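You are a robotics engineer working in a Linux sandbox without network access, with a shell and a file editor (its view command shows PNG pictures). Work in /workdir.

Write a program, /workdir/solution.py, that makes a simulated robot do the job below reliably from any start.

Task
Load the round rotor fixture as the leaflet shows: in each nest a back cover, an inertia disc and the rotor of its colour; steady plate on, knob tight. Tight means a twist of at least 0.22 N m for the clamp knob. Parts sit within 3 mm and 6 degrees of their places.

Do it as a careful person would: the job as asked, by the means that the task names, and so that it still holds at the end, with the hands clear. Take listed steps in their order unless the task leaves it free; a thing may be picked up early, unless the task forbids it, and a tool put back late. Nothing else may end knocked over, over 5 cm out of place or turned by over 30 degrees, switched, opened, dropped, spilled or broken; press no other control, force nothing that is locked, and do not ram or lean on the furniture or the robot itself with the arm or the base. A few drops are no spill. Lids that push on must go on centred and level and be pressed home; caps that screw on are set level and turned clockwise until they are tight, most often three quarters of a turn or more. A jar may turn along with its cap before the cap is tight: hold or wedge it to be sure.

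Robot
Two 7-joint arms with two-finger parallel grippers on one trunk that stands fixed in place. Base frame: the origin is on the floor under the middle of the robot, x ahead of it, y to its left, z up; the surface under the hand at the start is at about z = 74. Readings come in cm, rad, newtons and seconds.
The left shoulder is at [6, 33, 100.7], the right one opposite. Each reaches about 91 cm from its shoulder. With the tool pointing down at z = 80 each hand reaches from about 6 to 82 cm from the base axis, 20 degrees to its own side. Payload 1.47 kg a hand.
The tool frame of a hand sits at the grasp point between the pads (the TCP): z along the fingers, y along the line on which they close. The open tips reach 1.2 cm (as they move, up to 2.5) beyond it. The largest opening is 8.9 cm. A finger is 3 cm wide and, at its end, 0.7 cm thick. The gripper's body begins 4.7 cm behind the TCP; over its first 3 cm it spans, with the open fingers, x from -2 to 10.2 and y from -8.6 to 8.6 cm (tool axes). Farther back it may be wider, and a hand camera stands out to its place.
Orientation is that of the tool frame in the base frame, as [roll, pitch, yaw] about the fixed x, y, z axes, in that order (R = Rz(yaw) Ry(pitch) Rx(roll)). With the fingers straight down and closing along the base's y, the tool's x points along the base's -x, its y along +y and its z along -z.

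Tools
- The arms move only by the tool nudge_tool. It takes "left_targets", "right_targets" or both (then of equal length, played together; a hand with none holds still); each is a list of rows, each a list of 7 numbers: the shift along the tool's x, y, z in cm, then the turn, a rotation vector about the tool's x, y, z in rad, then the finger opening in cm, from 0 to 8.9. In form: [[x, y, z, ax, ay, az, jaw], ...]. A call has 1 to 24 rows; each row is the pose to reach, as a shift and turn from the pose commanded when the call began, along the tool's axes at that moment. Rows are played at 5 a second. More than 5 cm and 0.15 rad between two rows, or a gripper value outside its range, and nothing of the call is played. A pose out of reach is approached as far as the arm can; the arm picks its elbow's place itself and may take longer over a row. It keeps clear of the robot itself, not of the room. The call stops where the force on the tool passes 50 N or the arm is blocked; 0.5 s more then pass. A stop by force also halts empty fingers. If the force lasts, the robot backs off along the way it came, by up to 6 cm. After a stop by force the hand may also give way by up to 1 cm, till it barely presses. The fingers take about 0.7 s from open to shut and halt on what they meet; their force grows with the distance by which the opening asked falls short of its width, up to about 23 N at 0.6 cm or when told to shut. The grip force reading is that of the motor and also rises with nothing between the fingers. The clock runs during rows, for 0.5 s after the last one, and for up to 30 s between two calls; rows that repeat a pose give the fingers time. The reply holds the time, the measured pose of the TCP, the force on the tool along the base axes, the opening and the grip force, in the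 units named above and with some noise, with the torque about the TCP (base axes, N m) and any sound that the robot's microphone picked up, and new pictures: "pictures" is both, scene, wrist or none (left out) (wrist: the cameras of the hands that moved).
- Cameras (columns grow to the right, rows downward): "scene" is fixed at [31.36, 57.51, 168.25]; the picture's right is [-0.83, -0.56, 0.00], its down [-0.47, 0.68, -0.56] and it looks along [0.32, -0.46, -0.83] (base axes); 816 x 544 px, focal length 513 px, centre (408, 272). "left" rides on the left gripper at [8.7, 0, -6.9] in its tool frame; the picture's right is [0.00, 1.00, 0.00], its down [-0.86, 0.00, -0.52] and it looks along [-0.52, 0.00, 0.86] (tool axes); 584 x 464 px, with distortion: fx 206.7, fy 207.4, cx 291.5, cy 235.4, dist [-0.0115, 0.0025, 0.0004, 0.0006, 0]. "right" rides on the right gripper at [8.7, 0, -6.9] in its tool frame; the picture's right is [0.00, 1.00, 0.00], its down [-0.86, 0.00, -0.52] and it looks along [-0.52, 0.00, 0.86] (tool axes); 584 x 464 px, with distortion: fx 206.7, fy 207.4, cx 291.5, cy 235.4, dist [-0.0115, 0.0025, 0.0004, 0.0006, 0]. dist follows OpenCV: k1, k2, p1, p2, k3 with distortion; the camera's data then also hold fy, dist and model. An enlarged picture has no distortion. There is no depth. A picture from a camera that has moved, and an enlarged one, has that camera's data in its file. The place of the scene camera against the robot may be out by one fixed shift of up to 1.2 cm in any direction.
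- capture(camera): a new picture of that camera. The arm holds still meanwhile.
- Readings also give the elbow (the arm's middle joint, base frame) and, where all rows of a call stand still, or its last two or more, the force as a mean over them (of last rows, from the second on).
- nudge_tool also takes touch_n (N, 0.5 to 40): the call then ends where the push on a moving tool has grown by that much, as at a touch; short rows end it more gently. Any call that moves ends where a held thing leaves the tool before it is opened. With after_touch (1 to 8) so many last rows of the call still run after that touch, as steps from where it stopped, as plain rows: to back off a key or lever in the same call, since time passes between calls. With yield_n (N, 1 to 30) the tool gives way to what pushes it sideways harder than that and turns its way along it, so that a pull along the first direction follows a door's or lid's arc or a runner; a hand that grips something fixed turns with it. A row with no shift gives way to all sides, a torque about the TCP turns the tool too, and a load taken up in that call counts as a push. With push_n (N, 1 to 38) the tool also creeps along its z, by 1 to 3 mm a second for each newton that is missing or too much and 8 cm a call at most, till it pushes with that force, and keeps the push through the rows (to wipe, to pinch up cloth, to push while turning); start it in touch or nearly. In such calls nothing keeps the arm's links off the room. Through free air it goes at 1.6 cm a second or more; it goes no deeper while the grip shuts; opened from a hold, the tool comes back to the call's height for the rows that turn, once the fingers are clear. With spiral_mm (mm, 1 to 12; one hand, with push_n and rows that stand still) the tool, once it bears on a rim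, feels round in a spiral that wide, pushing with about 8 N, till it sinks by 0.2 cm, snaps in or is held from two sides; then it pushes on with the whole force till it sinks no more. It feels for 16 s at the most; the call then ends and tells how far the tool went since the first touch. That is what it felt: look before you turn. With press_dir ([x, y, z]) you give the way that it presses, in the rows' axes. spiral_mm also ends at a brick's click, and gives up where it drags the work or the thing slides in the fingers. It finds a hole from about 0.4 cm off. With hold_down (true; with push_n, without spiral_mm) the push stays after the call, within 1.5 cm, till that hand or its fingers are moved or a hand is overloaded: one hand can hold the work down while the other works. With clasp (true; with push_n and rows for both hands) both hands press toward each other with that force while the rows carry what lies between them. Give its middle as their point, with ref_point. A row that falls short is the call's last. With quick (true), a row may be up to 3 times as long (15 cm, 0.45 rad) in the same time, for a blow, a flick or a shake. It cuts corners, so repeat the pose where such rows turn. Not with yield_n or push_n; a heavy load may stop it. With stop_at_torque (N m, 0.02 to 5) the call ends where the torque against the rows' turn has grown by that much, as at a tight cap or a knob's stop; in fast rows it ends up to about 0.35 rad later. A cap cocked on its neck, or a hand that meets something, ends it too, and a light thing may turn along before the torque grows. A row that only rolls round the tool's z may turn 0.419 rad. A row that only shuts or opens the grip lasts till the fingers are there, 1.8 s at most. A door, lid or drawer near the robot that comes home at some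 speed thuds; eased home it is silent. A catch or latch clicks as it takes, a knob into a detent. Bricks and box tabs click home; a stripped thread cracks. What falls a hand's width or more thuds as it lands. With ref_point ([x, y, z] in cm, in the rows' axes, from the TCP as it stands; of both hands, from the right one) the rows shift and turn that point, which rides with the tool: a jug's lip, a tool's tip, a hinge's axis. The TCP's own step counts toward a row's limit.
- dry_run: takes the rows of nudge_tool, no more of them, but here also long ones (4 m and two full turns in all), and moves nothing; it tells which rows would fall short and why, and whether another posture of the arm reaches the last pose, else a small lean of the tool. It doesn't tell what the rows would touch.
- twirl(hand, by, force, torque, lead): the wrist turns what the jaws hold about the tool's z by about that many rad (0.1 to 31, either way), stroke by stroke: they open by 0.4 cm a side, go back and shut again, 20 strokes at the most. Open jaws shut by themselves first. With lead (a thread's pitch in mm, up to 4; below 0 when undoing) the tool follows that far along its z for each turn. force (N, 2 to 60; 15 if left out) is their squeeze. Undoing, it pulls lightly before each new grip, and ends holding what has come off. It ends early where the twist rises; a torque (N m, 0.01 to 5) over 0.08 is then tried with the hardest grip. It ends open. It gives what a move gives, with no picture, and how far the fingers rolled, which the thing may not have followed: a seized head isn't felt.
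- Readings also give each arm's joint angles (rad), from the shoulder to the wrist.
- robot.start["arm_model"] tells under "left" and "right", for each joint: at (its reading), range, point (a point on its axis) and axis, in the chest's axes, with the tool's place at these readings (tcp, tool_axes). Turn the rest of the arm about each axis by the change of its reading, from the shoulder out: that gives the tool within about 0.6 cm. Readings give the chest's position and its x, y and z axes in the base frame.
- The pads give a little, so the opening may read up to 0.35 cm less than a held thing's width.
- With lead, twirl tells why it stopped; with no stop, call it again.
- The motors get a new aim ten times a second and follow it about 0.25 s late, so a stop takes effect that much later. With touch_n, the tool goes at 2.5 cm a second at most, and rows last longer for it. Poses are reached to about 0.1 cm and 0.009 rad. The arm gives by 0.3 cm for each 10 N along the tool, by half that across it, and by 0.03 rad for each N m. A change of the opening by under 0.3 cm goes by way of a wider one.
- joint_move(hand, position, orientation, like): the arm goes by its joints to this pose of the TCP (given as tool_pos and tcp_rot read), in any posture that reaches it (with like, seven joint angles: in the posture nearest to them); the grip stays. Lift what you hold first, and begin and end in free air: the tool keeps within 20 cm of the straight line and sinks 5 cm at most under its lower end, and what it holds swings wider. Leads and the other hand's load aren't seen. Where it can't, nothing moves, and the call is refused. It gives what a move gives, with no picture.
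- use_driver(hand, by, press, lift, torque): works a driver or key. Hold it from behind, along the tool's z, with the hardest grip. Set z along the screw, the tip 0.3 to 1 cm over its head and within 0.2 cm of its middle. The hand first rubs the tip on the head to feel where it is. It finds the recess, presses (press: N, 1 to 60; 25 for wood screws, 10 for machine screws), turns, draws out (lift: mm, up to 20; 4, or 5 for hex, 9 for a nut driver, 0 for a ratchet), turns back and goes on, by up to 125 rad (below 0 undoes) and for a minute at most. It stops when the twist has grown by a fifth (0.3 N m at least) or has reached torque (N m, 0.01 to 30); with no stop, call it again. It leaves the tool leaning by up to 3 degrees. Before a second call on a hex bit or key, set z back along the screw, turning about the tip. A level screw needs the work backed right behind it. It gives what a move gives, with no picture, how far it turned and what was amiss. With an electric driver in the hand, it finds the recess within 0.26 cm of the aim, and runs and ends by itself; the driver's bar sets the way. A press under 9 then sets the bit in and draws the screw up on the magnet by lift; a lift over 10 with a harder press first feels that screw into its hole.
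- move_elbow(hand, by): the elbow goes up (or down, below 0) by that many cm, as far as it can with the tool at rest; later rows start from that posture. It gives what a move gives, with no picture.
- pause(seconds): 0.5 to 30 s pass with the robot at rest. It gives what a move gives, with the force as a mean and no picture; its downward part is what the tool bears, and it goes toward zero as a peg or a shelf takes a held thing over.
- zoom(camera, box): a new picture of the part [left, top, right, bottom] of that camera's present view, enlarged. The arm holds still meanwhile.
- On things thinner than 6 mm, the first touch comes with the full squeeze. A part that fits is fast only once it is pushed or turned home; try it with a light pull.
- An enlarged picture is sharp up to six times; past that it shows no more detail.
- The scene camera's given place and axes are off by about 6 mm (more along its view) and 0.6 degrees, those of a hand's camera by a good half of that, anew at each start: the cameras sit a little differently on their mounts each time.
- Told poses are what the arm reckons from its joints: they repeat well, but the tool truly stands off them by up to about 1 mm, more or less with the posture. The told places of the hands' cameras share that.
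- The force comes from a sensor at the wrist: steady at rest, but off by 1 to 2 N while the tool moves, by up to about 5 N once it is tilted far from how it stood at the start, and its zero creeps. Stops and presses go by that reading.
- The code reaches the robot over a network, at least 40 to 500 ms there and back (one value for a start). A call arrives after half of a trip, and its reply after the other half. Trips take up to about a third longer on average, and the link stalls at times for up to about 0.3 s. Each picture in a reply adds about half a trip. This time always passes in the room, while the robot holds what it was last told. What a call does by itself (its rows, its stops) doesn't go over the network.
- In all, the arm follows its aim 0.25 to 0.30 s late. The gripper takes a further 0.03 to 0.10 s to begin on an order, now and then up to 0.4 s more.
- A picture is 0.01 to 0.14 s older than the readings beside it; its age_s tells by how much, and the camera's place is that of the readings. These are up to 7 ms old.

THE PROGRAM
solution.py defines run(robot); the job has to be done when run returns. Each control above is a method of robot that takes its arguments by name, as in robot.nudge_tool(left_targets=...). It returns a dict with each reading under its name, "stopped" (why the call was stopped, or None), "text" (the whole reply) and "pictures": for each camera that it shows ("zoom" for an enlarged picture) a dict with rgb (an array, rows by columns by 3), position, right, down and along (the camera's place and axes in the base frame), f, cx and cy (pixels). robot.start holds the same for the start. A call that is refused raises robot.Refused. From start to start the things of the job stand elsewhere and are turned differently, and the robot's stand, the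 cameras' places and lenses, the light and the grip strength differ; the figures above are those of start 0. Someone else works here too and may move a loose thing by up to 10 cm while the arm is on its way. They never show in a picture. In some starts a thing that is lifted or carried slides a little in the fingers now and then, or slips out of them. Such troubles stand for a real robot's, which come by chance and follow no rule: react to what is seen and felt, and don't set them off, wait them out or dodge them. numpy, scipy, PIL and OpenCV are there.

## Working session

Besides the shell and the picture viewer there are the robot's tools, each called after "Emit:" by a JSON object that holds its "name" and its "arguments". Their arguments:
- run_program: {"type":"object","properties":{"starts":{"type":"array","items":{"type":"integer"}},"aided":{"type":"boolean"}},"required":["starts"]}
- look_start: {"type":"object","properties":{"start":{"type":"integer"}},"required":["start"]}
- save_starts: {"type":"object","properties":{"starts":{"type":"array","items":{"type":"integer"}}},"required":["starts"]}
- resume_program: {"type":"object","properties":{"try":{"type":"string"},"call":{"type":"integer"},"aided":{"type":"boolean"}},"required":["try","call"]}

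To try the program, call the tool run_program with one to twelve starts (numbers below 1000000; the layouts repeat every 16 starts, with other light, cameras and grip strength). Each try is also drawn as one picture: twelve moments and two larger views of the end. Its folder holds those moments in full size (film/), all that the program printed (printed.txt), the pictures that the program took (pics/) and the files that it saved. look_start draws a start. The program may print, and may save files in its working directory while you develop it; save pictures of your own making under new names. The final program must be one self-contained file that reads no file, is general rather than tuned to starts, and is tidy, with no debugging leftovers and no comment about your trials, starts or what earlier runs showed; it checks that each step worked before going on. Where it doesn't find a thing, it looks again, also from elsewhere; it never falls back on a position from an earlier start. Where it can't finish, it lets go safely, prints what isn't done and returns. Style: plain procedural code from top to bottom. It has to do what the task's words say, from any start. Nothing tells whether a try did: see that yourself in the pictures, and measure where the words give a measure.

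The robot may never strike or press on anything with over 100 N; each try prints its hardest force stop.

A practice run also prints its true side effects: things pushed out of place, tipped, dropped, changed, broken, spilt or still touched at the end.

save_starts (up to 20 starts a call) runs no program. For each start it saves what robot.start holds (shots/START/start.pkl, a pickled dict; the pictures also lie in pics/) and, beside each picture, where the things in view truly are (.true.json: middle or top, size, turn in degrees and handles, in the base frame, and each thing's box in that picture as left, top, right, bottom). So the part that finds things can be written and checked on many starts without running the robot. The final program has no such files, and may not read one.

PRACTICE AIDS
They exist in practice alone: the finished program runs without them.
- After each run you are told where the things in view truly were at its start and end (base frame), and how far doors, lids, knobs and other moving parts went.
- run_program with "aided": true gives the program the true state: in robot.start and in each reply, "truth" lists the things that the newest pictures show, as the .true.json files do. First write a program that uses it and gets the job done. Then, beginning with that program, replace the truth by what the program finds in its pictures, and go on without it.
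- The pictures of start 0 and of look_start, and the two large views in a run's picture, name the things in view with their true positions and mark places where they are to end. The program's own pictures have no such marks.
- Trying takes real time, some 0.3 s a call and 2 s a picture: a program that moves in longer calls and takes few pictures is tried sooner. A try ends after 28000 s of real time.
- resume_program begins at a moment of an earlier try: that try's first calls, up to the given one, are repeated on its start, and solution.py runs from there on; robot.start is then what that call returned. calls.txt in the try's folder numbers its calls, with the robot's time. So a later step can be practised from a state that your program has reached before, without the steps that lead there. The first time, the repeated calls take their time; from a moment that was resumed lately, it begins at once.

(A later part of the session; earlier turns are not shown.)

```bash
cd /workdir; ls; ls src dev; wc -l src/*; cat /tmp/o1 | tail -80; ps aux | grep python | head
```

```text
dev
pics
runs
shots
show_truth.py
solution.py
src
start0
dev:
build.sh
collect.py
ed.py
events.py
exp_reach.py
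fallback_019.py
lay.py
lib0.py
lib1.py
lv.py
meas0.py
meas1.py
meas2.py
meas3.py
meas4.py
meas5.py
ortho.py
resume.py
sheet.py
src_019
t_cal.py
t_common.py
t_reg.py
t_shape.py
t_shape2.py
t_shape3.py
t_step.py
t_survey.py
vis0.py

src:
a_head.py
b_models.py
c_vision.py
d_space.py
e_motion.py
f_find.py
g_task.py
z_debug.py
   81 src/a_head.py
  217 src/b_models.py
  155 src/c_vision.py
  138 src/d_space.py
  107 src/e_motion.py
  232 src/f_find.py
  439 src/g_task.py
   56 src/z_debug.py
 1425 total
agent     6900  0.0  0.0   4320  2600 ?        S    17:17   0:00 grep python
```

```bash
cd /workdir; cat src/a_head.py src/b_models.py
```

```text
"""Load the round rotor fixture: covers, discs, rotors, steady plate, clamp knob.

Lengths are in cm and angles in rad. A part's frame has its origin in the middle
of its underside and z along its axis. A hand's pose is [x, y, z, roll, pitch, yaw];
its yaw is the side on which the camera stands and is never wrapped.
"""
from itertools import product

import cv2
import numpy as np
from scipy.optimize import least_squares
from scipy.spatial.transform import Rotation

PI = np.pi
UP = np.array([0, 0, 1.0])
SIDE = {'left': 1, 'right': -1}
COLOURS = ('yellow', 'red', 'blue')
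NEST_RADIUS = 6.6
PLATTER_HEIGHT = 2.6
POST_SHOULDER = 10.2
STUD_TOP = 13.85
CORE_TOP = {'yellow': 6.8, 'red': 5.8, 'blue': 7.8}

# For each kind of part: how many there are, its height, how high its axis is when it lies on its side,
# the width at which it is gripped, how far above its underside the fingertips end, how far behind
# their middle its axis stays, and by how much the hand is turned against it.
PARTS = {'cover': (3, 1.8, 2.85, 5.7, 0.62, 0.45, 0),
         'disc': (3, 1.4, 2.1, 4.2, 0.55, 0.45, 0),
         'plate': (1, 2.2, None, 3.3, 0.95, 0, PI / 3),
         'knob': (1, 2.4, 1.75, 3.5, 0.5, 0, PI / 8),
         **{colour: (1, 12.5, 1.42, 1.2, max(7.3, CORE_TOP[colour] + 0.5), 0, 0) for colour in COLOURS}}
COUNT, HEIGHT, RADIUS, WIDTH, GRIP_HEIGHT, INSET, TURN = (
    {kind: row[k] for kind, row in PARTS.items()} for k in range(7))

BRIGHT = np.array([1, 1, 1]) / 3
DARK = -BRIGHT
EITHER = np.zeros(3)
WARM = np.array([1.0, 0, -1])
TINT = {'yellow': np.array([0.5, 0.5, -1]), 'red': np.array([1, -0.5, -0.5]),
        'blue': np.array([-0.7, -0.3, 1])}

readings = {}
hands = {'left': {}, 'right': {}}
things = []
room = {}


# Geometry

def rigid(x=0, y=0, z=0, roll=0, pitch=0, yaw=0):
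    cr, cp, cy = np.cos([roll, pitch, yaw])
    sr, sp, sy = np.sin([roll, pitch, yaw])
    return np.array([[cy * cp, cy * sp * sr - sy * cr, cy * sp * cr + sy * sr, x],
                     [sy * cp, sy * sp * sr + cy * cr, sy * sp * cr - cy * sr, y],
                     [-sp, cp * sr, cp * cr, z],
                     [0, 0, 0, 1]])


def inverse(frame):
    return np.linalg.inv(frame)


def apply(frame, points):
    return np.asarray(points) @ frame[:3, :3].T + frame[:3, 3]


def wrap(angle, period=2 * PI):
    return (angle + period / 2) % period - period / 2


def heading(frame):
    return np.arctan2(frame[1, 0], frame[0, 0])


def toward(angle):
    return np.array([np.cos(angle), np.sin(angle), 0])


def apart(a, b):
    return np.hypot(a[0] - b[0], a[1] - b[1])


# The edges that each thing shows, given the eye's place and the upward direction in the thing's frame.
# An edge is a row: a point, its tangent, and how the colour on its left differs from that on its right.

def line(a, b, shade, count):
    a, b = np.array(a, float), np.array(b, float)
    along = (np.arange(count)[:, None] + 0.5) / count
    return np.c_[a + along * (b - a), np.tile(np.r_[(b - a) / np.linalg.norm(b - a), shade], (count, 1))]


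def arc(centre, radius, shade, count, middle=0, half=PI):
    a = middle + half * (2 * (np.arange(count) + 0.5) / count - 1)
    c, s = np.cos(a), np.sin(a)
    return np.c_[centre + radius * np.c_[c, s, 0 * a], -s, c, 0 * a, np.tile(shade, (count, 1))]


def moved(frame, edges):
    return np.c_[apply(frame, edges[:, :3]), edges[:, 3:6] @ frame[:3, :3].T, edges[:, 6:]]


def facing(eye, radius):
    """The direction of the eye from a cylinder's axis, and half of the arc that faces it."""
    return np.arctan2(eye[1], eye[0]), np.arccos(min(1, radius / (np.hypot(eye[0], eye[1]) + 1e-6)))


def flanks(eye, radius, low, high, shade, count):
    a, half = facing(eye, radius)
    if half < 0.5:
        return np.zeros((0, 9))
    left, right = radius * toward(a + half), radius * toward(a - half)
    return np.r_[line(left + low * UP, left + high * UP, shade, count),
                 line(right + high * UP, right + low * UP, shade, count)]


def turned_over(kind):
    return rigid(z=HEIGHT[kind], pitch=PI)


def fixture_edges(eye):
    edges = []
    for nest, colour in enumerate(COLOURS):
        for side in range(4):
            rib = rigid(yaw=nest * 2 * PI / 3) @ rigid(NEST_RADIUS) @ rigid(yaw=side * PI / 2) @ rigid(3.18)
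            for face in (rib, rib @ rigid(yaw=PI)):
                x, _, z = apply(inverse(face), eye)
                out, up = max((0.25, 0), (0.25, 0.33), (0.09, 0.5), key=lambda p: p[0] + (0.25 - x) / z * p[1])
                edges.append(moved(face, line([out, -1.7, up], [out, 1.7, up], TINT[colour], 6)))
    return np.concatenate(edges)


def cover_edges(up):
    if abs(up[2]) < 0.7:
        side = rigid(yaw=round(np.arctan2(up[1], up[0]) / (PI / 2)) * PI / 2)
        return moved(side, np.r_[line([2.85, -2.4, 0.02], [2.85, 2.4, 0.02], WARM, 12),
                                 line([2.85, 2.4, 1.78], [2.85, -2.4, 1.78], WARM, 12),
                                 line([2.85, 2.4, 0.1], [2.85, 2.4, 1.7], EITHER, 5),
                                 line([2.85, -2.4, 1.7], [2.85, -2.4, 0.1], EITHER, 5),
                                 line([2.85, -2.4, 1.28], [2.85, 2.4, 1.28], DARK, 8)])
    bearing_height = 1.29 if up[2] > 0 else 1.8
    edges = [arc(bearing_height * UP, 0.873, DARK, 12), arc(bearing_height * UP, 0.698, BRIGHT, 12)]
    for side in range(4):
        turn = rigid(yaw=side * PI / 2)
        edges += [moved(turn, line([2.82, -half, 1.8], [2.82, half, 1.8], shade, 5))
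                  for half, shade in ((2.4, WARM), (2, EITHER))]
        if up[2] > 0:
            edges.append(moved(turn, arc([2.25, 2.25, 1.8], 0.255, DARK, 12)))
    return moved(rigid() if up[2] > 0 else turned_over('cover'), np.concatenate(edges))


def disc_edges(eye, up):
    a, half = facing(eye, 2.1)
    if up[2] < 0.7:
        return np.r_[arc(0 * UP, 2.03, DARK, 16, a, half), arc(1.4 * UP, 2.03, BRIGHT, 16, a, half),
                     flanks(eye, 2.096, 0.2, 1.2, DARK, 5)]
    return np.r_[arc(1.4 * UP, 0.71, BRIGHT, 32), arc(1.4 * UP, 0.581, DARK, 12, a, 1.2),
                 arc(1.3 * UP, 2.096, DARK, 28, a + PI, PI - half), arc(0.07 * UP, 2.096, DARK, 16, a, half)]


def knob_edges(eye, up):
    shade = DARK + 0.5 * WARM
    corners = [(1.596 if k % 2 else 1.892) * toward(k * PI / 8) for k in range(17)]
    if abs(up[2]) < 0.7:
        a, _ = facing(eye, 1)
        seen = [(b, c) for b, c in zip(corners, corners[1:]) if (b + c) @ toward(a) > 1.3]
        left, right = (max(corners, key=lambda c: way * np.cross(c, eye)[2] / apart(c, eye)) for way in (-1, 1))
        return np.concatenate([line(b + 0.62 * UP, c + 0.62 * UP, DARK, 2) for b, c in seen]
                              + [line(c + 2.4 * UP, b + 2.4 * UP, shade, 2) for b, c in seen]
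                              + [line(left + 0.8 * UP, left + 2.2 * UP, shade, 6),
                                 line(right + 2.2 * UP, right + 0.8 * UP, shade, 6), arc(0 * UP, 1.1, WARM, 8, a, 0.7)])
    face, low, high, edges = rigid(), 0.72, 2.37, []
    if up[2] < 0:
        face, low, high = turned_over('knob'), 0.03, 1.75
        edges = [arc(2.4 * UP, 1.08, BRIGHT, 20), arc(2.4 * UP, 0.5, DARK, 12)]
    eye = apply(face, eye)
    for a, b in zip(corners, corners[1:]):
        wall_seen = np.cross(b - a, UP) @ (eye - a) > 0
        near = (a + b) @ (eye - a) / apart(eye, a)
        if near > 1 if wall_seen else near < 1:
            height = low if wall_seen else high
            edges.append(line(a + height * UP, b + height * UP, shade, 4))
    return moved(face, np.concatenate(edges))


def plate_edges(eye):
    edges = [arc(2.2 * UP, 0.617, DARK, 12), arc(2.2 * UP, 1.648, BRIGHT + WARM, 8, facing(eye, 1)[0] + PI, 1.3)]
    centre = np.array([NEST_RADIUS, 0, 0.72])
    for arm in range(3):
        turn = rigid(yaw=arm * 2 * PI / 3)
        a, half = facing(apply(inverse(turn), eye) - centre, 1.39)
        rim = arc(centre, 1.39, TINT['yellow'], 24, 0, 2.3)
        rim[(rim[:, :3] - centre) @ toward(a) > 1.39 * np.cos(half), 2] = 0.2
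        edges.append(moved(turn, np.r_[rim, arc(centre, 0.68, -TINT['yellow'], 8, a, 1.2),
                                       line([5, 0.74, 0.72], [2.4, 0.74, 0.72], BRIGHT + WARM, 4),
                                       line([2.4, -0.74, 0.72], [5, -0.74, 0.72], BRIGHT + WARM, 4)]))
    return np.concatenate(edges)


def rotor_edges(eye, up, colour):
    a, half = facing(eye, 0.6)
    tint = TINT[colour]
    edges = [flanks(eye, 0.609, 8.5, 9.6, tint, 4), arc(8.4 * UP, 0.609, tint, 8, a, 0.7 * half),
             arc(9.81 * UP, 0.609, -tint, 8, a, 0.7 * half), flanks(eye, 1.42, 3, CORE_TOP[colour] - 0.4, EITHER, 6),
             arc(2.93 * UP, 1.42, EITHER, 10, a, 0.7 * facing(eye, 1.42)[1])]
    if eye[2] > 14:
        edges.append(arc(12.5 * UP, 0.418, tint, 20))
    if up[2] < 0.7:
        edges += [flanks(eye, 0.6, 10, 12.3, EITHER, 4), flanks(eye, 0.4, 0.2, 2, EITHER, 4),
                  arc(0.05 * UP, 0.4, WARM, 3, a, 0.6), arc(12.4 * UP, 0.6, -WARM, 3, a, 0.6)]
    return np.concatenate(edges)


def holder_edges(eye):
    corners = np.array([[9, -3, 0], [9, 3, 0], [-9, 3, 0], [-9, -3, 0], [9, -3, 0]])
    edges = []
    for a, b in zip(corners, corners[1:]):
        lift = 0.05 * UP if np.cross(b - a, UP) @ (eye - a) > 0 else 2.87 * UP
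        edges.append(line(a + lift, b + lift, WARM, int(apart(a, b))))
    return np.concatenate(edges)


def edges_of(kind, eye, up):
    if kind in COLOURS:
        return rotor_edges(eye, up, kind)
    if kind == 'cover':
        return cover_edges(up)
    if kind in ('disc', 'knob'):
        return (disc_edges if kind == 'disc' else knob_edges)(eye, up)
    return {'fixture': fixture_edges, 'plate': plate_edges, 'holder': holder_edges}[kind](eye)


# The room that things and hands take up: convex solids, each given by points on its surface.

def block(x0, x1, y0, y1, z0, z1):
    axes = [np.linspace(a, b, int(np.ceil(abs(b - a))) + 1) for a, b in ((x0, x1), (y0, y1), (z0, z1))]
    points = np.stack(np.meshgrid(*axes), axis=-1).reshape(-1, 3)
    return points[((points == points.min(0)) | (points == points.max(0))).any(1)]


def drum(radius, low, high):
    rim = arc(0 * UP, radius, EITHER, max(10, int(7 * radius)))[:, :3]
    return np.concatenate([rim + z * UP for z in np.linspace(low, high, int(high - low) + 2)])


def solids_of(kind):
    if kind in COLOURS:
        return [drum(0.6, 0, 12.5), drum(1.43, 2.4, CORE_TOP[kind])]
    if kind == 'plate':
        arm = [block(1, 6, -0.75, 0.75, 0, 0.75), drum(1.4, 0, 0.75) + [NEST_RADIUS, 0, 0]]
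        return [drum(1.65, 0, 2.2)] + [apply(rigid(yaw=k * 2 * PI / 3), s) for k in range(3) for s in arm]
    if kind == 'fixture':
        ribs = [apply(rigid(yaw=k * 2 * PI / 3) @ rigid(NEST_RADIUS) @ rigid(yaw=side * PI / 2),
                      block(2.93, 3.43, -2, 2, 0, 0.5)) for k in range(3) for side in range(4)]
        return ribs + [block(-11.5, 11.5, -11.5, 11.5, -PLATTER_HEIGHT, -1.6), drum(10.9, -1.6, 0),
                       drum(1, 0, POST_SHOULDER), drum(0.5, POST_SHOULDER, STUD_TOP)]
    return {'cover': [block(-2.85, 2.85, -2.85, 2.85, 0, 1.8)], 'disc': [drum(2.1, 0, 1.4)],
            'knob': [drum(1.9, 0, 2.4)], 'holder': [block(-9, 9, -3, 3, 0, 2.9)]}[kind]


def solids_at(kind, frame):
    return [apply(frame, solid) for solid in solids_of(kind)]


def points_at(kind, frame):
    return np.concatenate(solids_at(kind, frame))


def rests(kind):
    """A part's frames when it lies about the origin of a level surface: upright, on its side, upside down."""
    if kind == 'plate':
        return [rigid()]
    on_side = rigid(z=RADIUS[kind], pitch=PI / 2) @ rigid(z=-HEIGHT[kind] / 2, yaw=-TURN[kind])
    if kind in COLOURS:
        return [on_side]
    return [rigid(), on_side] + ([] if kind == 'disc' else [turned_over(kind)])


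def middle_of(kind, frame):
    return apply(frame, HEIGHT.get(kind, 0) / 2 * UP)


def tip_depth(gap):
    """How far the fingertips reach beyond the TCP."""
    return np.sqrt(5.5 ** 2 - (gap / 2 - 0.904) ** 2) - 2.944


def gripper_solids(gap):
    half, tip = gap / 2, tip_depth(gap)
    knuckle = 5.4 + 0.72 * half
    finger = [block(-1.6, 1.6, half, half + 0.7, tip - 1.2, tip),
              block(-1.6, 1.6, half, half + 1.3, tip - 4.5, tip - 1.2),
              block(-1.6, 1.6, half + 0.7, half + 2.5, -4.4, tip - 3),
              block(-1.6, 1.6, half + 0.7, (half + 2.5 + knuckle) / 2, -4.4, -2.5),
              block(-1.6, 1.6, 2, knuckle, -8, -4)]
    body = [block(-2, 2, -5.1, 5.1, -6, -4.4), block(-3.75, 3.75, -5.1, 5.1, -16, -6), drum(5.5, -30, -16)[::3],
            block(-5.6, -3.75, -1.6, 1.6, -11.9, -8.2), block(3.75, 10.9, -1.8, 1.8, -10, -6.3)]
    return finger + [solid * [1, -1, 1] for solid in finger] + body
```

```bash
cd /workdir; cat src/c_vision.py
```

```text
# Finding things in a picture

# The turn after which a thing looks the same, and how far from its axis that shows.
SYMMETRY = {'fixture': (2 * PI, 8), 'cover': (PI / 2, 3.2), 'knob': (PI / 4, 1.9), 'plate': (2 * PI / 3, 6.6),
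            'holder': (PI, 7)}


def make_view(pictures, tool, mount):
    """Join enlarged pictures that were taken from one place into one view."""
    focal = pictures[0]['f']
    corners = [(np.array([[0, 0], p['rgb'].shape[1::-1]]) - [p['cx'], p['cy']]) * focal / p['f'] for p in pictures]
    centre = -np.min(corners, axis=(0, 1))
    size = tuple(np.round(np.max(corners, axis=(0, 1)) + centre).astype(int).tolist())
    image = np.zeros((size[1], size[0], 3), np.float32)
    hidden = np.ones(image.shape[:2], np.uint8)
    for p in pictures:
        scale = focal / p['f']
        warp = np.c_[scale * np.eye(2), centre - scale * np.array([p['cx'], p['cy']])]
        covered = cv2.warpAffine(np.ones(p['rgb'].shape[:2], np.float32), warp, size) > 0.99
        image[covered] = cv2.warpAffine(p['rgb'].astype(np.float32), warp, size)[covered]
        hidden[covered] = 0
    return {'image': cv2.GaussianBlur(image, (0, 0), 0.8), 'hidden': hidden, 'focal': focal, 'centre': centre,
            'tool': tool, 'camera': tool @ mount}


def project(view, points):
    local = (points - view['camera'][:3, 3]) @ view['camera'][:3, :3]
    return view['centre'] + view['focal'] * local[..., :2] / np.maximum(local[..., 2:], 0.5)


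def pixels_per_cm(view, point):
    return view['focal'] / max((point - view['camera'][:3, 3]) @ view['camera'][:3, 2], 3)


def sample(image, places, outside=0):
    grid = places.astype(np.float32).reshape(len(places), -1, 2)
    values = cv2.remap(image, grid, None, cv2.INTER_LINEAR, borderValue=(outside,) * 3)
    return values.reshape(places.shape[:-1] + image.shape[2:])


def expected_edges(view, kind, frame):
    """A thing's edge points in the base frame, their normals in the picture and their shades."""
    edges = moved(frame, edges_of(kind, apply(inverse(frame), view['camera'][:3, 3]), frame[2, :3]))
    along = project(view, edges[:, :3] + 0.01 * edges[:, 3:6]) - project(view, edges[:, :3])
    along /= np.linalg.norm(along, axis=1, keepdims=True) + 1e-9
    return edges[:, :3], np.c_[along[:, 1], -along[:, 0]], edges[:, 6:]


def scan(view, kind, rest, low, high, step, count):
    """The best places of a thing that lies in the pose `rest`, over all shifts in a box and all turns."""
    low, high = np.array(low, float), np.array(high, float)
    blur = 0.3 * step * pixels_per_cm(view, np.r_[(low + high) / 2, rest[2, 3]])
    shades = np.log(cv2.GaussianBlur(view['image'], (0, 0), blur) + 12)
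    shades[view['hidden'] > 0] = np.nan
    period, radius = SYMMETRY.get(kind, (2 * PI, 0)) if rest[2, 2] ** 2 > 0.5 else (2 * PI, 4)
    yaws = np.linspace(0, period, int(period * radius / (1.2 * step)) + 1, endpoint=False)
    tiles = np.ceil((high - low) / 11).astype(int)
    size = (high - low) / tiles
    dx, dy = np.meshgrid(*[np.arange(-s / 2, (s + step) / 2, step) for s in size])
    shifts = np.c_[dx.ravel(), dy.ravel(), np.zeros(dx.size)]
    found = []
    for tile in np.ndindex(*tiles):
        middle = low + (np.array(tile) + 0.5) * size
        for yaw in yaws:
            frame = rigid(*middle, yaw=yaw) @ rest
            points, normals, weights = expected_edges(view, kind, frame)
            offsets = 0.6 * step * pixels_per_cm(view, points.mean(0)) * normals
            alive = shifts
            for every, keep in ((len(points) // 14 | 1, 40), (1, 2)):
                places = project(view, points[::every] + alive[:, None])
                rise = sample(shades, places + offsets[::every], np.nan) - sample(shades, places - offsets[::every], np.nan)
                votes = np.where(weights[::every].any(1), np.einsum('snc,nc->sn', rise, weights[::every]),
                                 abs(rise).mean(2) - 0.05)
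                scores = np.nan_to_num(votes / 0.2).clip(-1, 1).mean(1)
                order = np.argsort(-scores)[:keep]
                alive = alive[order]
            found += [(scores[k], rigid(*shift) @ frame) for k, shift in zip(order, alive)]
    best = []
    for score, frame in sorted(found, key=lambda f: -f[0]):
        if len(best) < count and score > 0.2 and all(apart(frame[:, 3], other[:, 3]) > 2 for other in best):
            best.append(frame)
    return best


def nearest_edges(view, points, normals, weights, reach):
    """For each point the place of the strongest fitting edge along its normal, and whether there is one."""
    places = project(view, points)
    steps = np.arange(-reach - 2, reach + 2.1, 0.5)
    across = places[:, None] + steps[:, None] * normals[:, None]
    along = normals[:, None, ::-1] * [1.5, -1.5]
    colours = sum(sample(view['image'], across + k * along) for k in (-1, 0, 1)) / 3
    change = (colours[:, 4:] - colours[:, :-4]) / (colours.mean(1, keepdims=True) + 10)
    rise = np.einsum('nsc,nc->ns', change, weights)
    either = ~weights.any(axis=1)
    rise[either] = abs(change[either]).mean(2)
    steps = steps[2:-2]
    peak = (rise[:, 1:-1] >= rise[:, 2:]) & (rise[:, 1:-1] >= rise[:, :-2])
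    best = np.argmax((rise * np.exp(-0.5 * (steps / reach) ** 2))[:, 1:-1] * peak, axis=1)
    rows = np.arange(len(best))
    a, b, c = (rise[rows, best + k] for k in range(3))
    shift = steps[best + 1] + 0.5 * np.clip(0.5 * (a - c) / np.minimum(a - 2 * b + c, -1e-6), -1, 1)
    in_sight = sample(view['hidden'], places[:, None], 1)[:, 0] == 0
    return places + shift[:, None] * normals, in_sight & peak[rows, best] & (b > 0.05), in_sight


def fit(view, kind, guess, slack, doubt):
    """Fit a thing's edges to a view, from a guess that is good to `doubt` cm.

    `slack` tells how far it may shift and turn in the base axes. The result holds its frame and
    the share of the edges in sight that were found where they belong.
    """
    slack = np.array(slack, float)
    middle = expected_edges(view, kind, guess)[0].mean(0)
    pivot = rigid(*apply(guess, apply(inverse(guess), middle) * UP))
    scale = pixels_per_cm(view, middle)
    change = np.zeros(6)

    def frame_for(values):
        return pivot @ rigid(*values) @ inverse(pivot) @ guess

    for reach in np.tile(np.geomspace(max(doubt * scale, 2.5), 2, 4), 2):
        frame = frame_for(change)
        points, normals, weights = expected_edges(view, kind, frame)
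        seen, good, in_sight = nearest_edges(view, points, normals, weights, reach)
        own, seen, normals = apply(inverse(frame), points[good]), seen[good], normals[good]

        def misses(values):
            return ((project(view, apply(frame_for(values), own)) - seen) * normals).sum(1)

        for _ in range(3):
            miss = misses(change)
            slope = np.stack([misses(change + 1e-5 * e) - miss for e in np.eye(6)], axis=1) / 1e-5
            trust = 1 / (1 + (4 * miss / reach) ** 2)
            change = change - np.linalg.solve(slope.T @ (slope * trust[:, None]) + np.diag(slack ** -2),
                                              slope.T @ (trust * miss) + change / slack ** 2)
    close = abs(misses(change)) < max(0.8, 0.035 * scale)
    return {'kind': kind, 'frame': frame_for(change), 'quality': close.sum() / max(in_sight.sum(), 0.6 * len(points)),
            'support': close.sum() - 0.6 * (in_sight.sum() - close.sum()), 'points': own[close], 'seen': seen[close], 'normals': normals[close]}


def solve_mount(sightings, mount, fixture):
    """The camera's true place on its hand, and the fixture's frame, from views of the ribs."""
    def frames(values):
        return mount @ rigid(*values[:6]), fixture @ rigid(*values[6:9], yaw=values[9])

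    def misses(values):
        camera, frame = frames(values)
        rows = [((project(dict(view, camera=view['tool'] @ camera), apply(frame, match['points'])) - match['seen'])
                 * match['normals']).sum(1) for view, match in sightings]
        return np.concatenate(rows + [values * [4, 4, 4, 200, 200, 200, 0, 0, 10, 0]])

    solution = least_squares(misses, np.zeros(10), x_scale=[1, 1, 1, 0.03, 0.03, 0.03, 1, 1, 1, 0.1])
    return *frames(solution.x), np.median(abs(solution.fun))
```

```bash
cd /workdir; cat src/d_space.py src/e_motion.py
```

```text
# Where the hands can go

CELL = 0.25
MAP_CORNER = np.array([10, -80])
MAP_SHAPE = (400, 640)
STEEPEST = 1.0
WRIST = np.r_[drum(6.5, -4, -4), drum(3.5, -7, -7)]


def cells(points):
    return ((points[..., :2] - MAP_CORNER) / CELL).round().astype(int).clip(0, np.array(MAP_SHAPE) - 1)


def widened(heights, margin):
    size = 2 * round(margin / CELL) + 1
    return cv2.dilate(heights, cv2.getStructuringElement(cv2.MORPH_ELLIPSE, (size, size)))


def known_solids(without=None):
    return [solid for thing in things if thing is not without for solid in solids_at(thing['kind'], thing['frame'])]


def height_map(without=None):
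    """The height of whatever stands on each spot of the table."""
    solids = solids_at('fixture', room['fixture']) + known_solids(without)
    heights = np.full(MAP_SHAPE, room['table'], np.float32)
    for solid in sorted(solids, key=lambda s: s[:, 2].max()):
        hull = cv2.convexHull(cells(solid)[:, ::-1].astype(np.int32))
        cv2.fillConvexPoly(heights, hull, float(solid[:, 2].max()))
    return np.maximum(heights, room['backdrop'])


def clearance(heights, points):
    index = cells(points)
    return (points[..., 2] - heights[index[..., 0], index[..., 1]]).min()


def shoulder(hand):
    return np.array([6, 33 * SIDE[hand], 0]) + readings['chest position']


def bearing(hand, point):
    away = point[:2] - shoulder(hand)[:2]
    return np.arctan2(away[1], away[0])


def hand_pose(hand, tool):
    """The pose that gives a tool frame, with the wrist rolled as little as it can be."""
    ahead = bearing(hand, tool[:3, 3])
    return np.r_[tool[:3, 3], PI + wrap(np.arctan2(tool[2, 1], tool[2, 2]) - PI), -np.arcsin(tool[2, 0]),
                 ahead + wrap(heading(tool) - ahead)]


def upright(x, y, z, yaw, tilt=0):
    return np.array([x, y, z, PI, -tilt, yaw])


def raised(pose, by):
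    return pose + [0, 0, by, 0, 0, 0]


def wrist(hand, pose):
    """The middle of the wrist, which stands off the tool's axis on the side of the shoulder."""
    axis = rigid(*pose)[:3, 2]
    flange = pose[:3] - 24.7 * axis
    aside = shoulder(hand) - flange
    aside -= (aside @ axis) * axis
    return flange + 7.6 * aside / np.linalg.norm(aside)


def spare_reach(hand, pose):
    """How much farther the arm could stretch; below 0 for a pose that it cannot or should not take."""
    joint = wrist(hand, pose)
    length = np.linalg.norm(joint - shoulder(hand))
    lean = np.arccos(-np.cos(pose[3]) * np.cos(pose[4]))
    roll = abs(pose[5] - bearing(hand, joint))
    return min(64.2 - length, length - 22, 20 * (2.78 - 0.2 * lean - roll), 100 * (STEEPEST - lean),
               pose[1] * SIDE[hand] + 22, pose[0] - 26, joint[1] * SIDE[hand] + 20, joint[0] - 14)


def arm_points(hand, pose, body):
    """Points that ride with the tool, together with the underside of the wrist, in the base frame."""
    return np.r_[apply(rigid(*pose), body), wrist(hand, pose) + WRIST]


def headroom(hand, pose, wanted):
    """How much of a wanted lift stays within reach."""
    while wanted > 0 and spare_reach(hand, raised(pose, wanted)) < 0:
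        wanted -= 0.5
    return max(wanted, 0)


def between(start, end, step, turn):
    count = max(np.linalg.norm((end - start)[:3]) / step, np.linalg.norm((end - start)[3:]) / turn, 1)
    return np.linspace(start, end, int(np.ceil(count - 1e-6)) + 1)[1:]


def grip_depth(load):
    """How far a held part could slide down before it left the fingers."""
    tips = apply(inverse(load['frame']), [[x, 0, tip_depth(WIDTH[load['kind']])] for x in (-1, 1)])
    return max(HEIGHT[load['kind']] - tips[:, 2].min(), 0.3)


def route(hand, goal):
    """Waypoints of a short way to a pose, or None where none is free.

    A load is carried low, and round other things rather than over them.
    """
    state = hands[hand]
    start, load = state['aim'], state['load']
    body = gripper_solids(state['gap'])
    if load:
        for slide in (0, max(0, grip_depth(load) - 1)):
            body += solids_at(load['kind'], load['frame'] @ rigid(z=-slide))
    body = np.concatenate(body)
    heights = widened(height_map(), 1)
    crowded = (widened(heights, 2.5) > room['table'] + 0.5) * bool(load)
    halfway = tuple((start + goal)[:2] / 2)
    choices = []
    for via in [halfway] + [(x, y) for x in range(34, 78, 6) for y in range(-42, 43, 6)]:
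        there, onward = (apart(end, via) * (1 + 2 * crowded[tuple(cells(np.linspace(end[:2], via, 15)).T)].mean())
                         for end in (start, goal))
        for level in max(start[2], goal[2]) + np.array([0, 1.5, 3, 5, 8, 11, 14, 18, 24]):
            for low in [level] + [start[2] + up for up in (0, 2.5) if load and start[2] + up < level - 4]:
                cost = there + onward + 3 * (via != halfway) + 2 * level
                cost += bool(load) * (there * (low - start[2]) + onward * (level - start[2])) / 8
                choices += [(cost + abs(share - 0.5), via, low, level, share) for share in (0.1, 0.5, 0.9)]
    for _, via, low, level, share in sorted(choices):
        turned = (start + share * (goal - start))[3:]
        way = [raised(start, headroom(hand, start, low - start[2]))]
        way += [np.r_[via, height, turned] for height in sorted({low, level})]
        way += [raised(goal, headroom(hand, goal, level - goal[2]))]
        poses = np.concatenate([between(a, b, 1, 0.1) for a, b in zip(way, way[1:])])
        poses = np.concatenate([poses[k::8] for k in (0, 4, 2, 6, 1, 3, 5, 7)])
        if all(spare_reach(hand, pose) > -0.3 and clearance(heights, arm_points(hand, pose, body)) > 1 for pose in poses):
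            return way + [goal]
    return None

# Moving and looking

def note(reply):
    readings.update(reply)
    for hand, state in hands.items():
        state['gap'] = readings[hand + '_finger_gap']
    return reply['stopped']


def measured(hand):
    pose = np.r_[readings[hand + '_tool_pos'], readings[hand + '_tcp_rot']]
    yaw = bearing(hand, pose) + SIDE[hand] * readings[hand + '_joint angles'][6]
    pose[3], pose[5] = PI + wrap(pose[3] - PI), yaw + wrap(pose[5] - yaw)
    return pose


def move(robot, hand, waypoints, step=4, turn=0.14, **options):
    """Go through poses along straight lines. True if the hand got to the last one."""
    state = hands[hand]
    corners = [state['aim']] + list(waypoints)
    poses = np.concatenate([between(a, b, step, turn) for a, b in zip(corners, corners[1:])])
    for first in range(0, len(poses), 24):
        batch = poses[first:first + 24]
        shifts = [inverse(rigid(*state['aim'])) @ rigid(*pose) for pose in batch]
        rows = [np.r_[s[:3, 3], Rotation.from_matrix(s[:3, :3]).as_rotvec(), state['jaw']].tolist() for s in shifts]
        stopped = note(robot.nudge_tool(**{hand + '_targets': rows}, **options))
        miss = measured(hand) - batch[-1]
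        astray = np.linalg.norm(miss[:3]) > 0.4 or np.linalg.norm(miss[3:]) > 0.04
        pushing = np.linalg.norm(readings[hand + '_ft_force']) > 6
        state['aim'] = batch[-1] + miss * (1 if stopped else 0 if pushing else 1 if astray else 0.3)
        if stopped or astray:
            if 'touch_n' not in options or 'as much as' not in (stopped or ''): say('STOP', hand, stopped, batch[-1], miss, readings[hand + '_ft_force'])  #DBG
            return False
    return True


def set_jaws(robot, hand, opening):
    hands[hand]['jaw'] = float(min(opening, 8.9))
    move(robot, hand, [hands[hand]['aim']] * 2)


def lift(robot, hand, by, step=2):
    aim = hands[hand]['aim']
    return move(robot, hand, [raised(aim, headroom(hand, aim, by))], step)


def travel(robot, hand, goal):
    """Go to a pose along a free way, with the other hand parked. True if the hand got there."""
    other = 'right' if hand == 'left' else 'left'
    if hands[other]['aim'][1] * SIDE[other] < 30 or hands[other]['aim'][2] < 100:
        park(robot, other)
    return go(robot, hand, goal)


def go(robot, hand, goal):
    way = route(hand, goal)
    say('go', hand, goal, 'via', *([w[:3].round(0) for w in way[:-1]] if way else ['NO ROUTE']))  #DBG
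    return way is not None and move(robot, hand, way, 2.5 if hands[hand]['load'] else 4)


def park(robot, hand):
    for _ in range(3):
        if go(robot, hand, upright(34, 44 * SIDE[hand], 106, 0)):
            return
        lift(robot, hand, 4)
    raise RuntimeError(f'the {hand} hand finds no way out')


def look(robot, hand, points, margin=0, zoom=None):
    """A view of some points from the hand's camera, as large as fits into one picture or at a given zoom."""
    note(robot.pause(seconds=0.5))
    state = hands[hand]
    tool = rigid(*measured(hand))
    lens = state['lens']
    plain = {'camera': tool @ state['mount'], 'focal': lens['f'], 'centre': np.array([lens['cx'], lens['cy']])}
    size = np.array(lens['rgb'].shape[1::-1])
    places = project(plain, points)
    border = margin * pixels_per_cm(plain, points.mean(0))
    low, high = (places.min(0) - border).clip(0, size - 20), (places.max(0) + border).clip(20, size)
    tile = size / (zoom or min(6, (size / (high - low)).min()))
    count = np.ceil((high - low) / tile - 1e-6).astype(int)
    pictures = []
    for index in np.ndindex(*count):
        middle = ((low + high) / 2 + 0.97 * tile * (np.array(index) - (count - 1) / 2)).clip(tile / 2, size - tile / 2)
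        box = np.r_[middle - tile / 2, middle + tile / 2].round().astype(int).tolist()
        pictures.append(robot.zoom(camera=hand, box=box)['pictures']['zoom'])
    view = make_view(pictures, tool, state['mount'])
    view['log'] = log_view(hand, pictures, tool)  #DBG
    return hiding(view, [apply(tool, solid) for solid in gripper_solids(state['gap'])[:-1]])


def hiding(view, solids, level=0, within=np.inf):
    """The view without what lies behind some solids, as far as they are above a level and within a distance."""
    hidden = view['hidden'].copy()
    for solid in solids:
        away = solid - view['camera'][:3, 3]
        points = solid[(solid[:, 2] > level) & (away @ view['camera'][:3, 2] > 1) & (np.linalg.norm(away, axis=1) < within)]
        if len(points) > 2:
            cv2.fillConvexPoly(hidden, cv2.convexHull(project(view, points).round().astype(np.int32)), 1)
    return dict(view, hidden=hidden)


def unobstructed(view, points, without=None, more=()):
    """The view without what the post, known things and further solids hide of some points."""
    solids = solids_at('fixture', room['fixture'])[-2:] + known_solids(without) + list(more)
    return hiding(view, solids, points[:, 2].max() + 0.2, np.linalg.norm(points - view['camera'][:3, 3], axis=1).max())
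```

```bash
cd /workdir; cat src/f_find.py
```

```text
# Taking stock

FLAT = (1, 1, 0.02, 1e-3, 1e-3, 0.3)
LOOSE = (1, 1, 1, 0.3, 0.3, 0.3)
HELD = (0.5, 0.5, 0.5, 0.006, 0.006, 0.1)
LOOKOUTS = ((49, 32, 118, PI / 2), (42, 14, 116, 2.2), (52, 12, 114, -PI / 2), (55, 20, 105, 0.5))
ROUND_VIEWS = ((2, -0.3), (0.7, 0.3), (-0.8, 0.3), (-2.2, 0))


def lookout(hand, index):
    x, y, z, yaw = LOOKOUTS[index]
    return upright(x, y * SIDE[hand], z, yaw * SIDE[hand], 0.5 if abs(yaw) < 1 else 0)


def viewpoint(hand, point, height, roll, tilt):
    """A pose in reach from which the hand's camera looks down at a point."""
    yaw = bearing(hand, point) + roll * SIDE[hand]
    pose = upright(*(point + (0.3 * height - 4.3 - (height + 4) * tilt) * toward(yaw) + height * UP), yaw, tilt)
    nearer = between(pose, np.r_[lookout(hand, 1)[:2], pose[2:]], 1, 1)
    return next((p for p in [pose, *nearer] if spare_reach(hand, p) > 2), nearer[-1])


def work_area(hand):
    near, far = sorted((-16 * SIDE[hand], 64 * SIDE[hand]))
    return np.array([[22, near], [86, far]])


def overview(robot, hand, area):
    return look(robot, hand, block(*area.T.ravel(), room['table'], room['table']), zoom=3)


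def hue_fits(view, match):
    """False for a rotor whose band has another colour than the one it was taken for."""
    if match['kind'] not in COLOURS:
        return True
    frame = match['frame']
    a, _ = facing(apply(inverse(frame), view['camera'][:3, 3]), 0.6)
    band = np.concatenate([arc(z * UP, 0.6, EITHER, 5, a, 0.5)[:, :3] for z in (8.8, 9.1, 9.4)])
    red, green, blue = np.median(sample(view['image'], project(view, apply(frame, band))[None])[0], axis=0)
    return match['kind'] == ('blue' if blue > red else 'yellow' if green - blue > red - green else 'red')


def guesses_near(view, kind, frame, within):
    rest = rigid(-frame[0, 3], -frame[1, 3]) @ frame
    return scan(view, kind, rest, frame[:2, 3] - within, frame[:2, 3] + within, 0.2 if within < 1.5 else 0.4, 1)


def refind(view, kind, frame, within, slack=FLAT):
    """The best match of a thing near a frame, lying as it does there; None if there is no good one."""
    matches = [fit(view, kind, guess, slack, 0.3) for guess in guesses_near(view, kind, frame, within)]
    return next((m for m in matches if m['quality'] > 0.55 and hue_fits(view, m)), None)


def recognise(view, kind, frame, within):
    """Like refind, for a part that may also lean, lie on something else or be turned over."""
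    matches = []
    for guess in guesses_near(view, kind, frame, within):
        for start in [guess] + [guess @ turned_over(kind)] * (kind in ('cover', 'knob')):
            match = fit(view, kind, start, FLAT, 0.4)
            if match['quality'] < 0.7:
                middle = rigid(*middle_of(kind, start))
                leans = [rigid()] + [rigid(0, 0, 0, *0.4 * toward(k * PI / 3)) for k in range(6)]
                loose = max((fit(view, kind, middle @ lean @ inverse(middle) @ start, LOOSE, 0.5) for lean in leans),
                            key=lambda m: m['quality'])
                match = loose if loose['quality'] > match['quality'] + 0.1 else match
            matches.append(match)
    match = max(matches, key=lambda m: m['support'], default=None)
    return match if match and match['quality'] > 0.5 and hue_fits(view, match) else None


def detect(view, kind, rest, area, judge=refind):
    matches = [judge(view, kind, guess, 0.7) for guess in scan(view, kind, rest, *area, 0.5, 7)]
    return sorted(filter(None, matches), key=lambda m: -m['quality'])


def find_fixture(robot):
    for index in range(len(LOOKOUTS)):
        for hand in hands:
            if not move(robot, hand, [lookout(hand, index)]):
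                continue
            view = overview(robot, hand, work_area(hand))
            hands[hand]['overview'] = view
            found = detect(view, 'fixture', rigid(z=room['table'] + PLATTER_HEIGHT), [[42, -22], [76, 22]])
            move(robot, hand, [lookout(hand, 0)])
            if found:
                room['fixture'] = found[0]['frame']
                return
    raise RuntimeError('the fixture was not found')


def calibrate(robot, hand):
    """Learn how the hand's camera really sits, and where the fixture is, from views all round it."""
    state = hands[hand]
    centre = room['fixture'][:3, 3]
    views = [state['overview']]
    for roll, tilt in ROUND_VIEWS:
        if travel(robot, hand, viewpoint(hand, centre, 21, roll, tilt)):
            views.append(look(robot, hand, drum(10.5, 0, 0) + centre))
    sightings = [(view, refind(view, 'fixture', room['fixture'], 2, (1, 1, 1, 0.03, 0.03, 0.1))) for view in views]
    sightings = [(view, match) for view, match in sightings if match]
    if len(sightings) < 4:
        raise RuntimeError(f'the {hand} camera does not see the nests')
    state['mount'], state['fixture'], error = solve_mount(sightings, state['mount'], room['fixture'])
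    say('calibrated', hand, len(sightings), state['mount'][:3, 3], state['fixture'][:3, 3], heading(state['fixture']), error)  #DBG
    if error > 1:
        raise RuntimeError(f'the views of the {hand} camera do not agree')
    state['overview']['camera'] = state['overview']['tool'] @ state['mount']


def map_table(views):
    """Note where the table top is, and how high the leaflet that leans back behind the fixture may be."""
    grid = np.stack(np.meshgrid(*map(np.arange, MAP_SHAPE), indexing='ij'), axis=-1) * CELL + MAP_CORNER
    ground = np.dstack([grid, np.full(MAP_SHAPE, room['table'])])
    table, seen = np.zeros((2,) + MAP_SHAPE, bool)
    for view in views:
        places = project(view, ground)
        in_sight = sample(view['hidden'], places, 1) == 0
        blueness = np.log(sample(view['image'], places) + 12) @ -WARM
        usual = np.median(blueness[in_sight & (abs(grid[..., 0] - 50) < 20) & (abs(grid[..., 1]) < 50)])
        table |= in_sight & (abs(blueness - usual) < 0.17)
        seen |= in_sight
    table |= (abs(apply(inverse(room['fixture']), ground)[..., :2]) < 12).all(axis=-1)
    table = cv2.medianBlur(table.astype(np.uint8), 5)
    disc = cv2.getStructuringElement(cv2.MORPH_ELLIPSE, (45, 45))
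    room['top'] = cv2.morphologyEx(table, cv2.MORPH_CLOSE, disc) > 0
    covered = (widened((~room['top']).astype(np.uint8), 2.5) > table) & (grid[..., 0] > room['fixture'][0, 3])
    depth = np.cumsum(covered & seen, axis=0) * CELL * covered
    room['backdrop'] = (room['table'] + np.minimum(1.4 * depth, 27)).astype(np.float32)


def loose_things(kind):
    return [t for t in things if t['kind'] == kind and not t['home']]


def missing(kind):
    return sum(t['kind'] == kind for t in things) < COUNT[kind]


def forget(*gone):
    things[:] = [t for t in things if all(t is not g for g in gone)]


def remember(kind, frame, quality=1, home=False):
    """Put a sighting into the list of things, in place of an earlier one of the same thing."""
    middle = middle_of(kind, frame)
    forget(*[t for t in loose_things(kind) if apart(middle_of(kind, t['frame']), middle) < 1.5])
    things.append({'kind': kind, 'frame': frame, 'quality': quality, 'home': home})


def take_stock(view, area):
    """List what stands upright on the table, and in the holder."""
    view = hiding(view, solids_at('fixture', room['fixture']))
    found = [match for kind in ('holder', *PARTS)
             for match in detect(view, kind, rigid(z=room['table'] + (0.6 if kind in COLOURS else 0)), area)]
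    taken = []
    for match in sorted(found, key=lambda m: -m['quality']):
        kind, place = match['kind'], match['frame'][:3, 3]
        rivals = [m for m in taken if 'holder' not in (kind, m['kind']) and apart(m['frame'][:, 3], place) < 3]
        if (match['quality'] > (0.6 if kind == 'holder' else 0.66) and room['top'][tuple(cells(place))]
                and not rivals and sum(m['kind'] == kind for m in taken) < COUNT.get(kind, 1)):
            taken.append(match)
            remember(kind, match['frame'], match['quality'])
            say('  seen', kind, place, '%.0f' % np.degrees(heading(match['frame'])), 'q %.2f' % match['quality'])  #DBG


def is_new(view, match):
    """False for a match that is only another sight of a listed part, or that lies under the table."""
    middle = middle_of(match['kind'], match['frame'])
    twins = [middle_of(t['kind'], t['frame']) for t in things if t['kind'] == match['kind']]
    gaps = [apart(project(view, middle), project(view, twin)) / pixels_per_cm(view, middle) for twin in twins]
    return min(gaps, default=9) > 0.8 and middle[2] > room['table'] - 0.5


def hunt(view, kind, area):
    """What may be a fallen part, on the table or on the fixture and in any pose; the likeliest first."""
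    centre = room['fixture'][:3, 3]
    on_fixture = centre[:2] + [[-12], [12]]
    levels = [(room['table'], area), (centre[2], on_fixture)]
    levels += [(centre[2] + POST_SHOULDER + 2, on_fixture)] * (kind in ('plate', 'knob'))
    found = []
    for level, box in levels:
        found += detect(view, kind, rigid(z=level), box, recognise)
        for rest in rests(kind):
            if abs(rest[2, 2]) < 0.5:
                free = view if kind in COLOURS else hiding(view, known_solids())
                found += detect(free, kind, rigid(z=level) @ rest, box, recognise)
    return sorted((m for m in found if is_new(view, m)), key=lambda m: -m['support'])


def examine(robot, hand, kind, frame, without=None):
    """Look from close by at a part that should lie in a frame. Gives its match, or None."""
    points = points_at(kind, frame)
    view = unobstructed(look(robot, hand, points, 1.4), points, without)
    match = recognise(view, kind, frame, 1.2)
    show(view, 'pick ' + kind, [match], frame)  #DBG
    return match if match and (without or is_new(view, match)) else None


def confirm(robot, hand, kind, frame):
    """Go and see whether a part really lies in a frame, and list it if it does."""
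    heights = widened(height_map(), 1.5)
    body = np.concatenate(gripper_solids(8.9))
    middle = middle_of(kind, frame)
    for height, roll in product((10, 14, 19), (0.4, -1, 1.8, -2.2)):
        pose = viewpoint(hand, middle, height + (points_at(kind, frame)[:, 2].max() - middle[2]) / 2, roll, 0.2)
        if clearance(heights, arm_points(hand, pose, body)) > 1.5 and travel(robot, hand, pose):
            match = examine(robot, hand, kind, frame)
            if match:
                remember(kind, match['frame'], match['quality'])
            return


def search(robot, kind, first):
    """Look below a hand, then at the table and the fixture from many sides, till no part of a kind is missing."""
    other = 'right' if first == 'left' else 'left'
    below, centre = np.r_[hands[first]['aim'][:2], room['fixture'][2, 3]], room['fixture'][:3, 3]
    near = [(first, viewpoint(first, point, 22, *way), point[:2] + [[-16], [16]])
            for point, way in zip((below, below, centre, centre), ROUND_VIEWS[1::2] + ROUND_VIEWS[::2])]
    wide = [(hand, lookout(hand, index), work_area(hand)) for index in range(len(LOOKOUTS)) for hand in (first, other)]
    for hand, pose, area in near[:1] + wide[:2] + near[1:] + wide[2:]:
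        set_jaws(robot, hand, 8.9)
        if not travel(robot, hand, pose):
            continue
        view = overview(robot, hand, area)
        take_stock(view, area)
        for match in hunt(view, kind, area)[:3] if missing(kind) else ():
            show(view, 'hunt ' + kind, [match], match['frame'])  #DBG
            if missing(kind):
                confirm(robot, hand, kind, match['frame'])
        if not missing(kind):
            return
```

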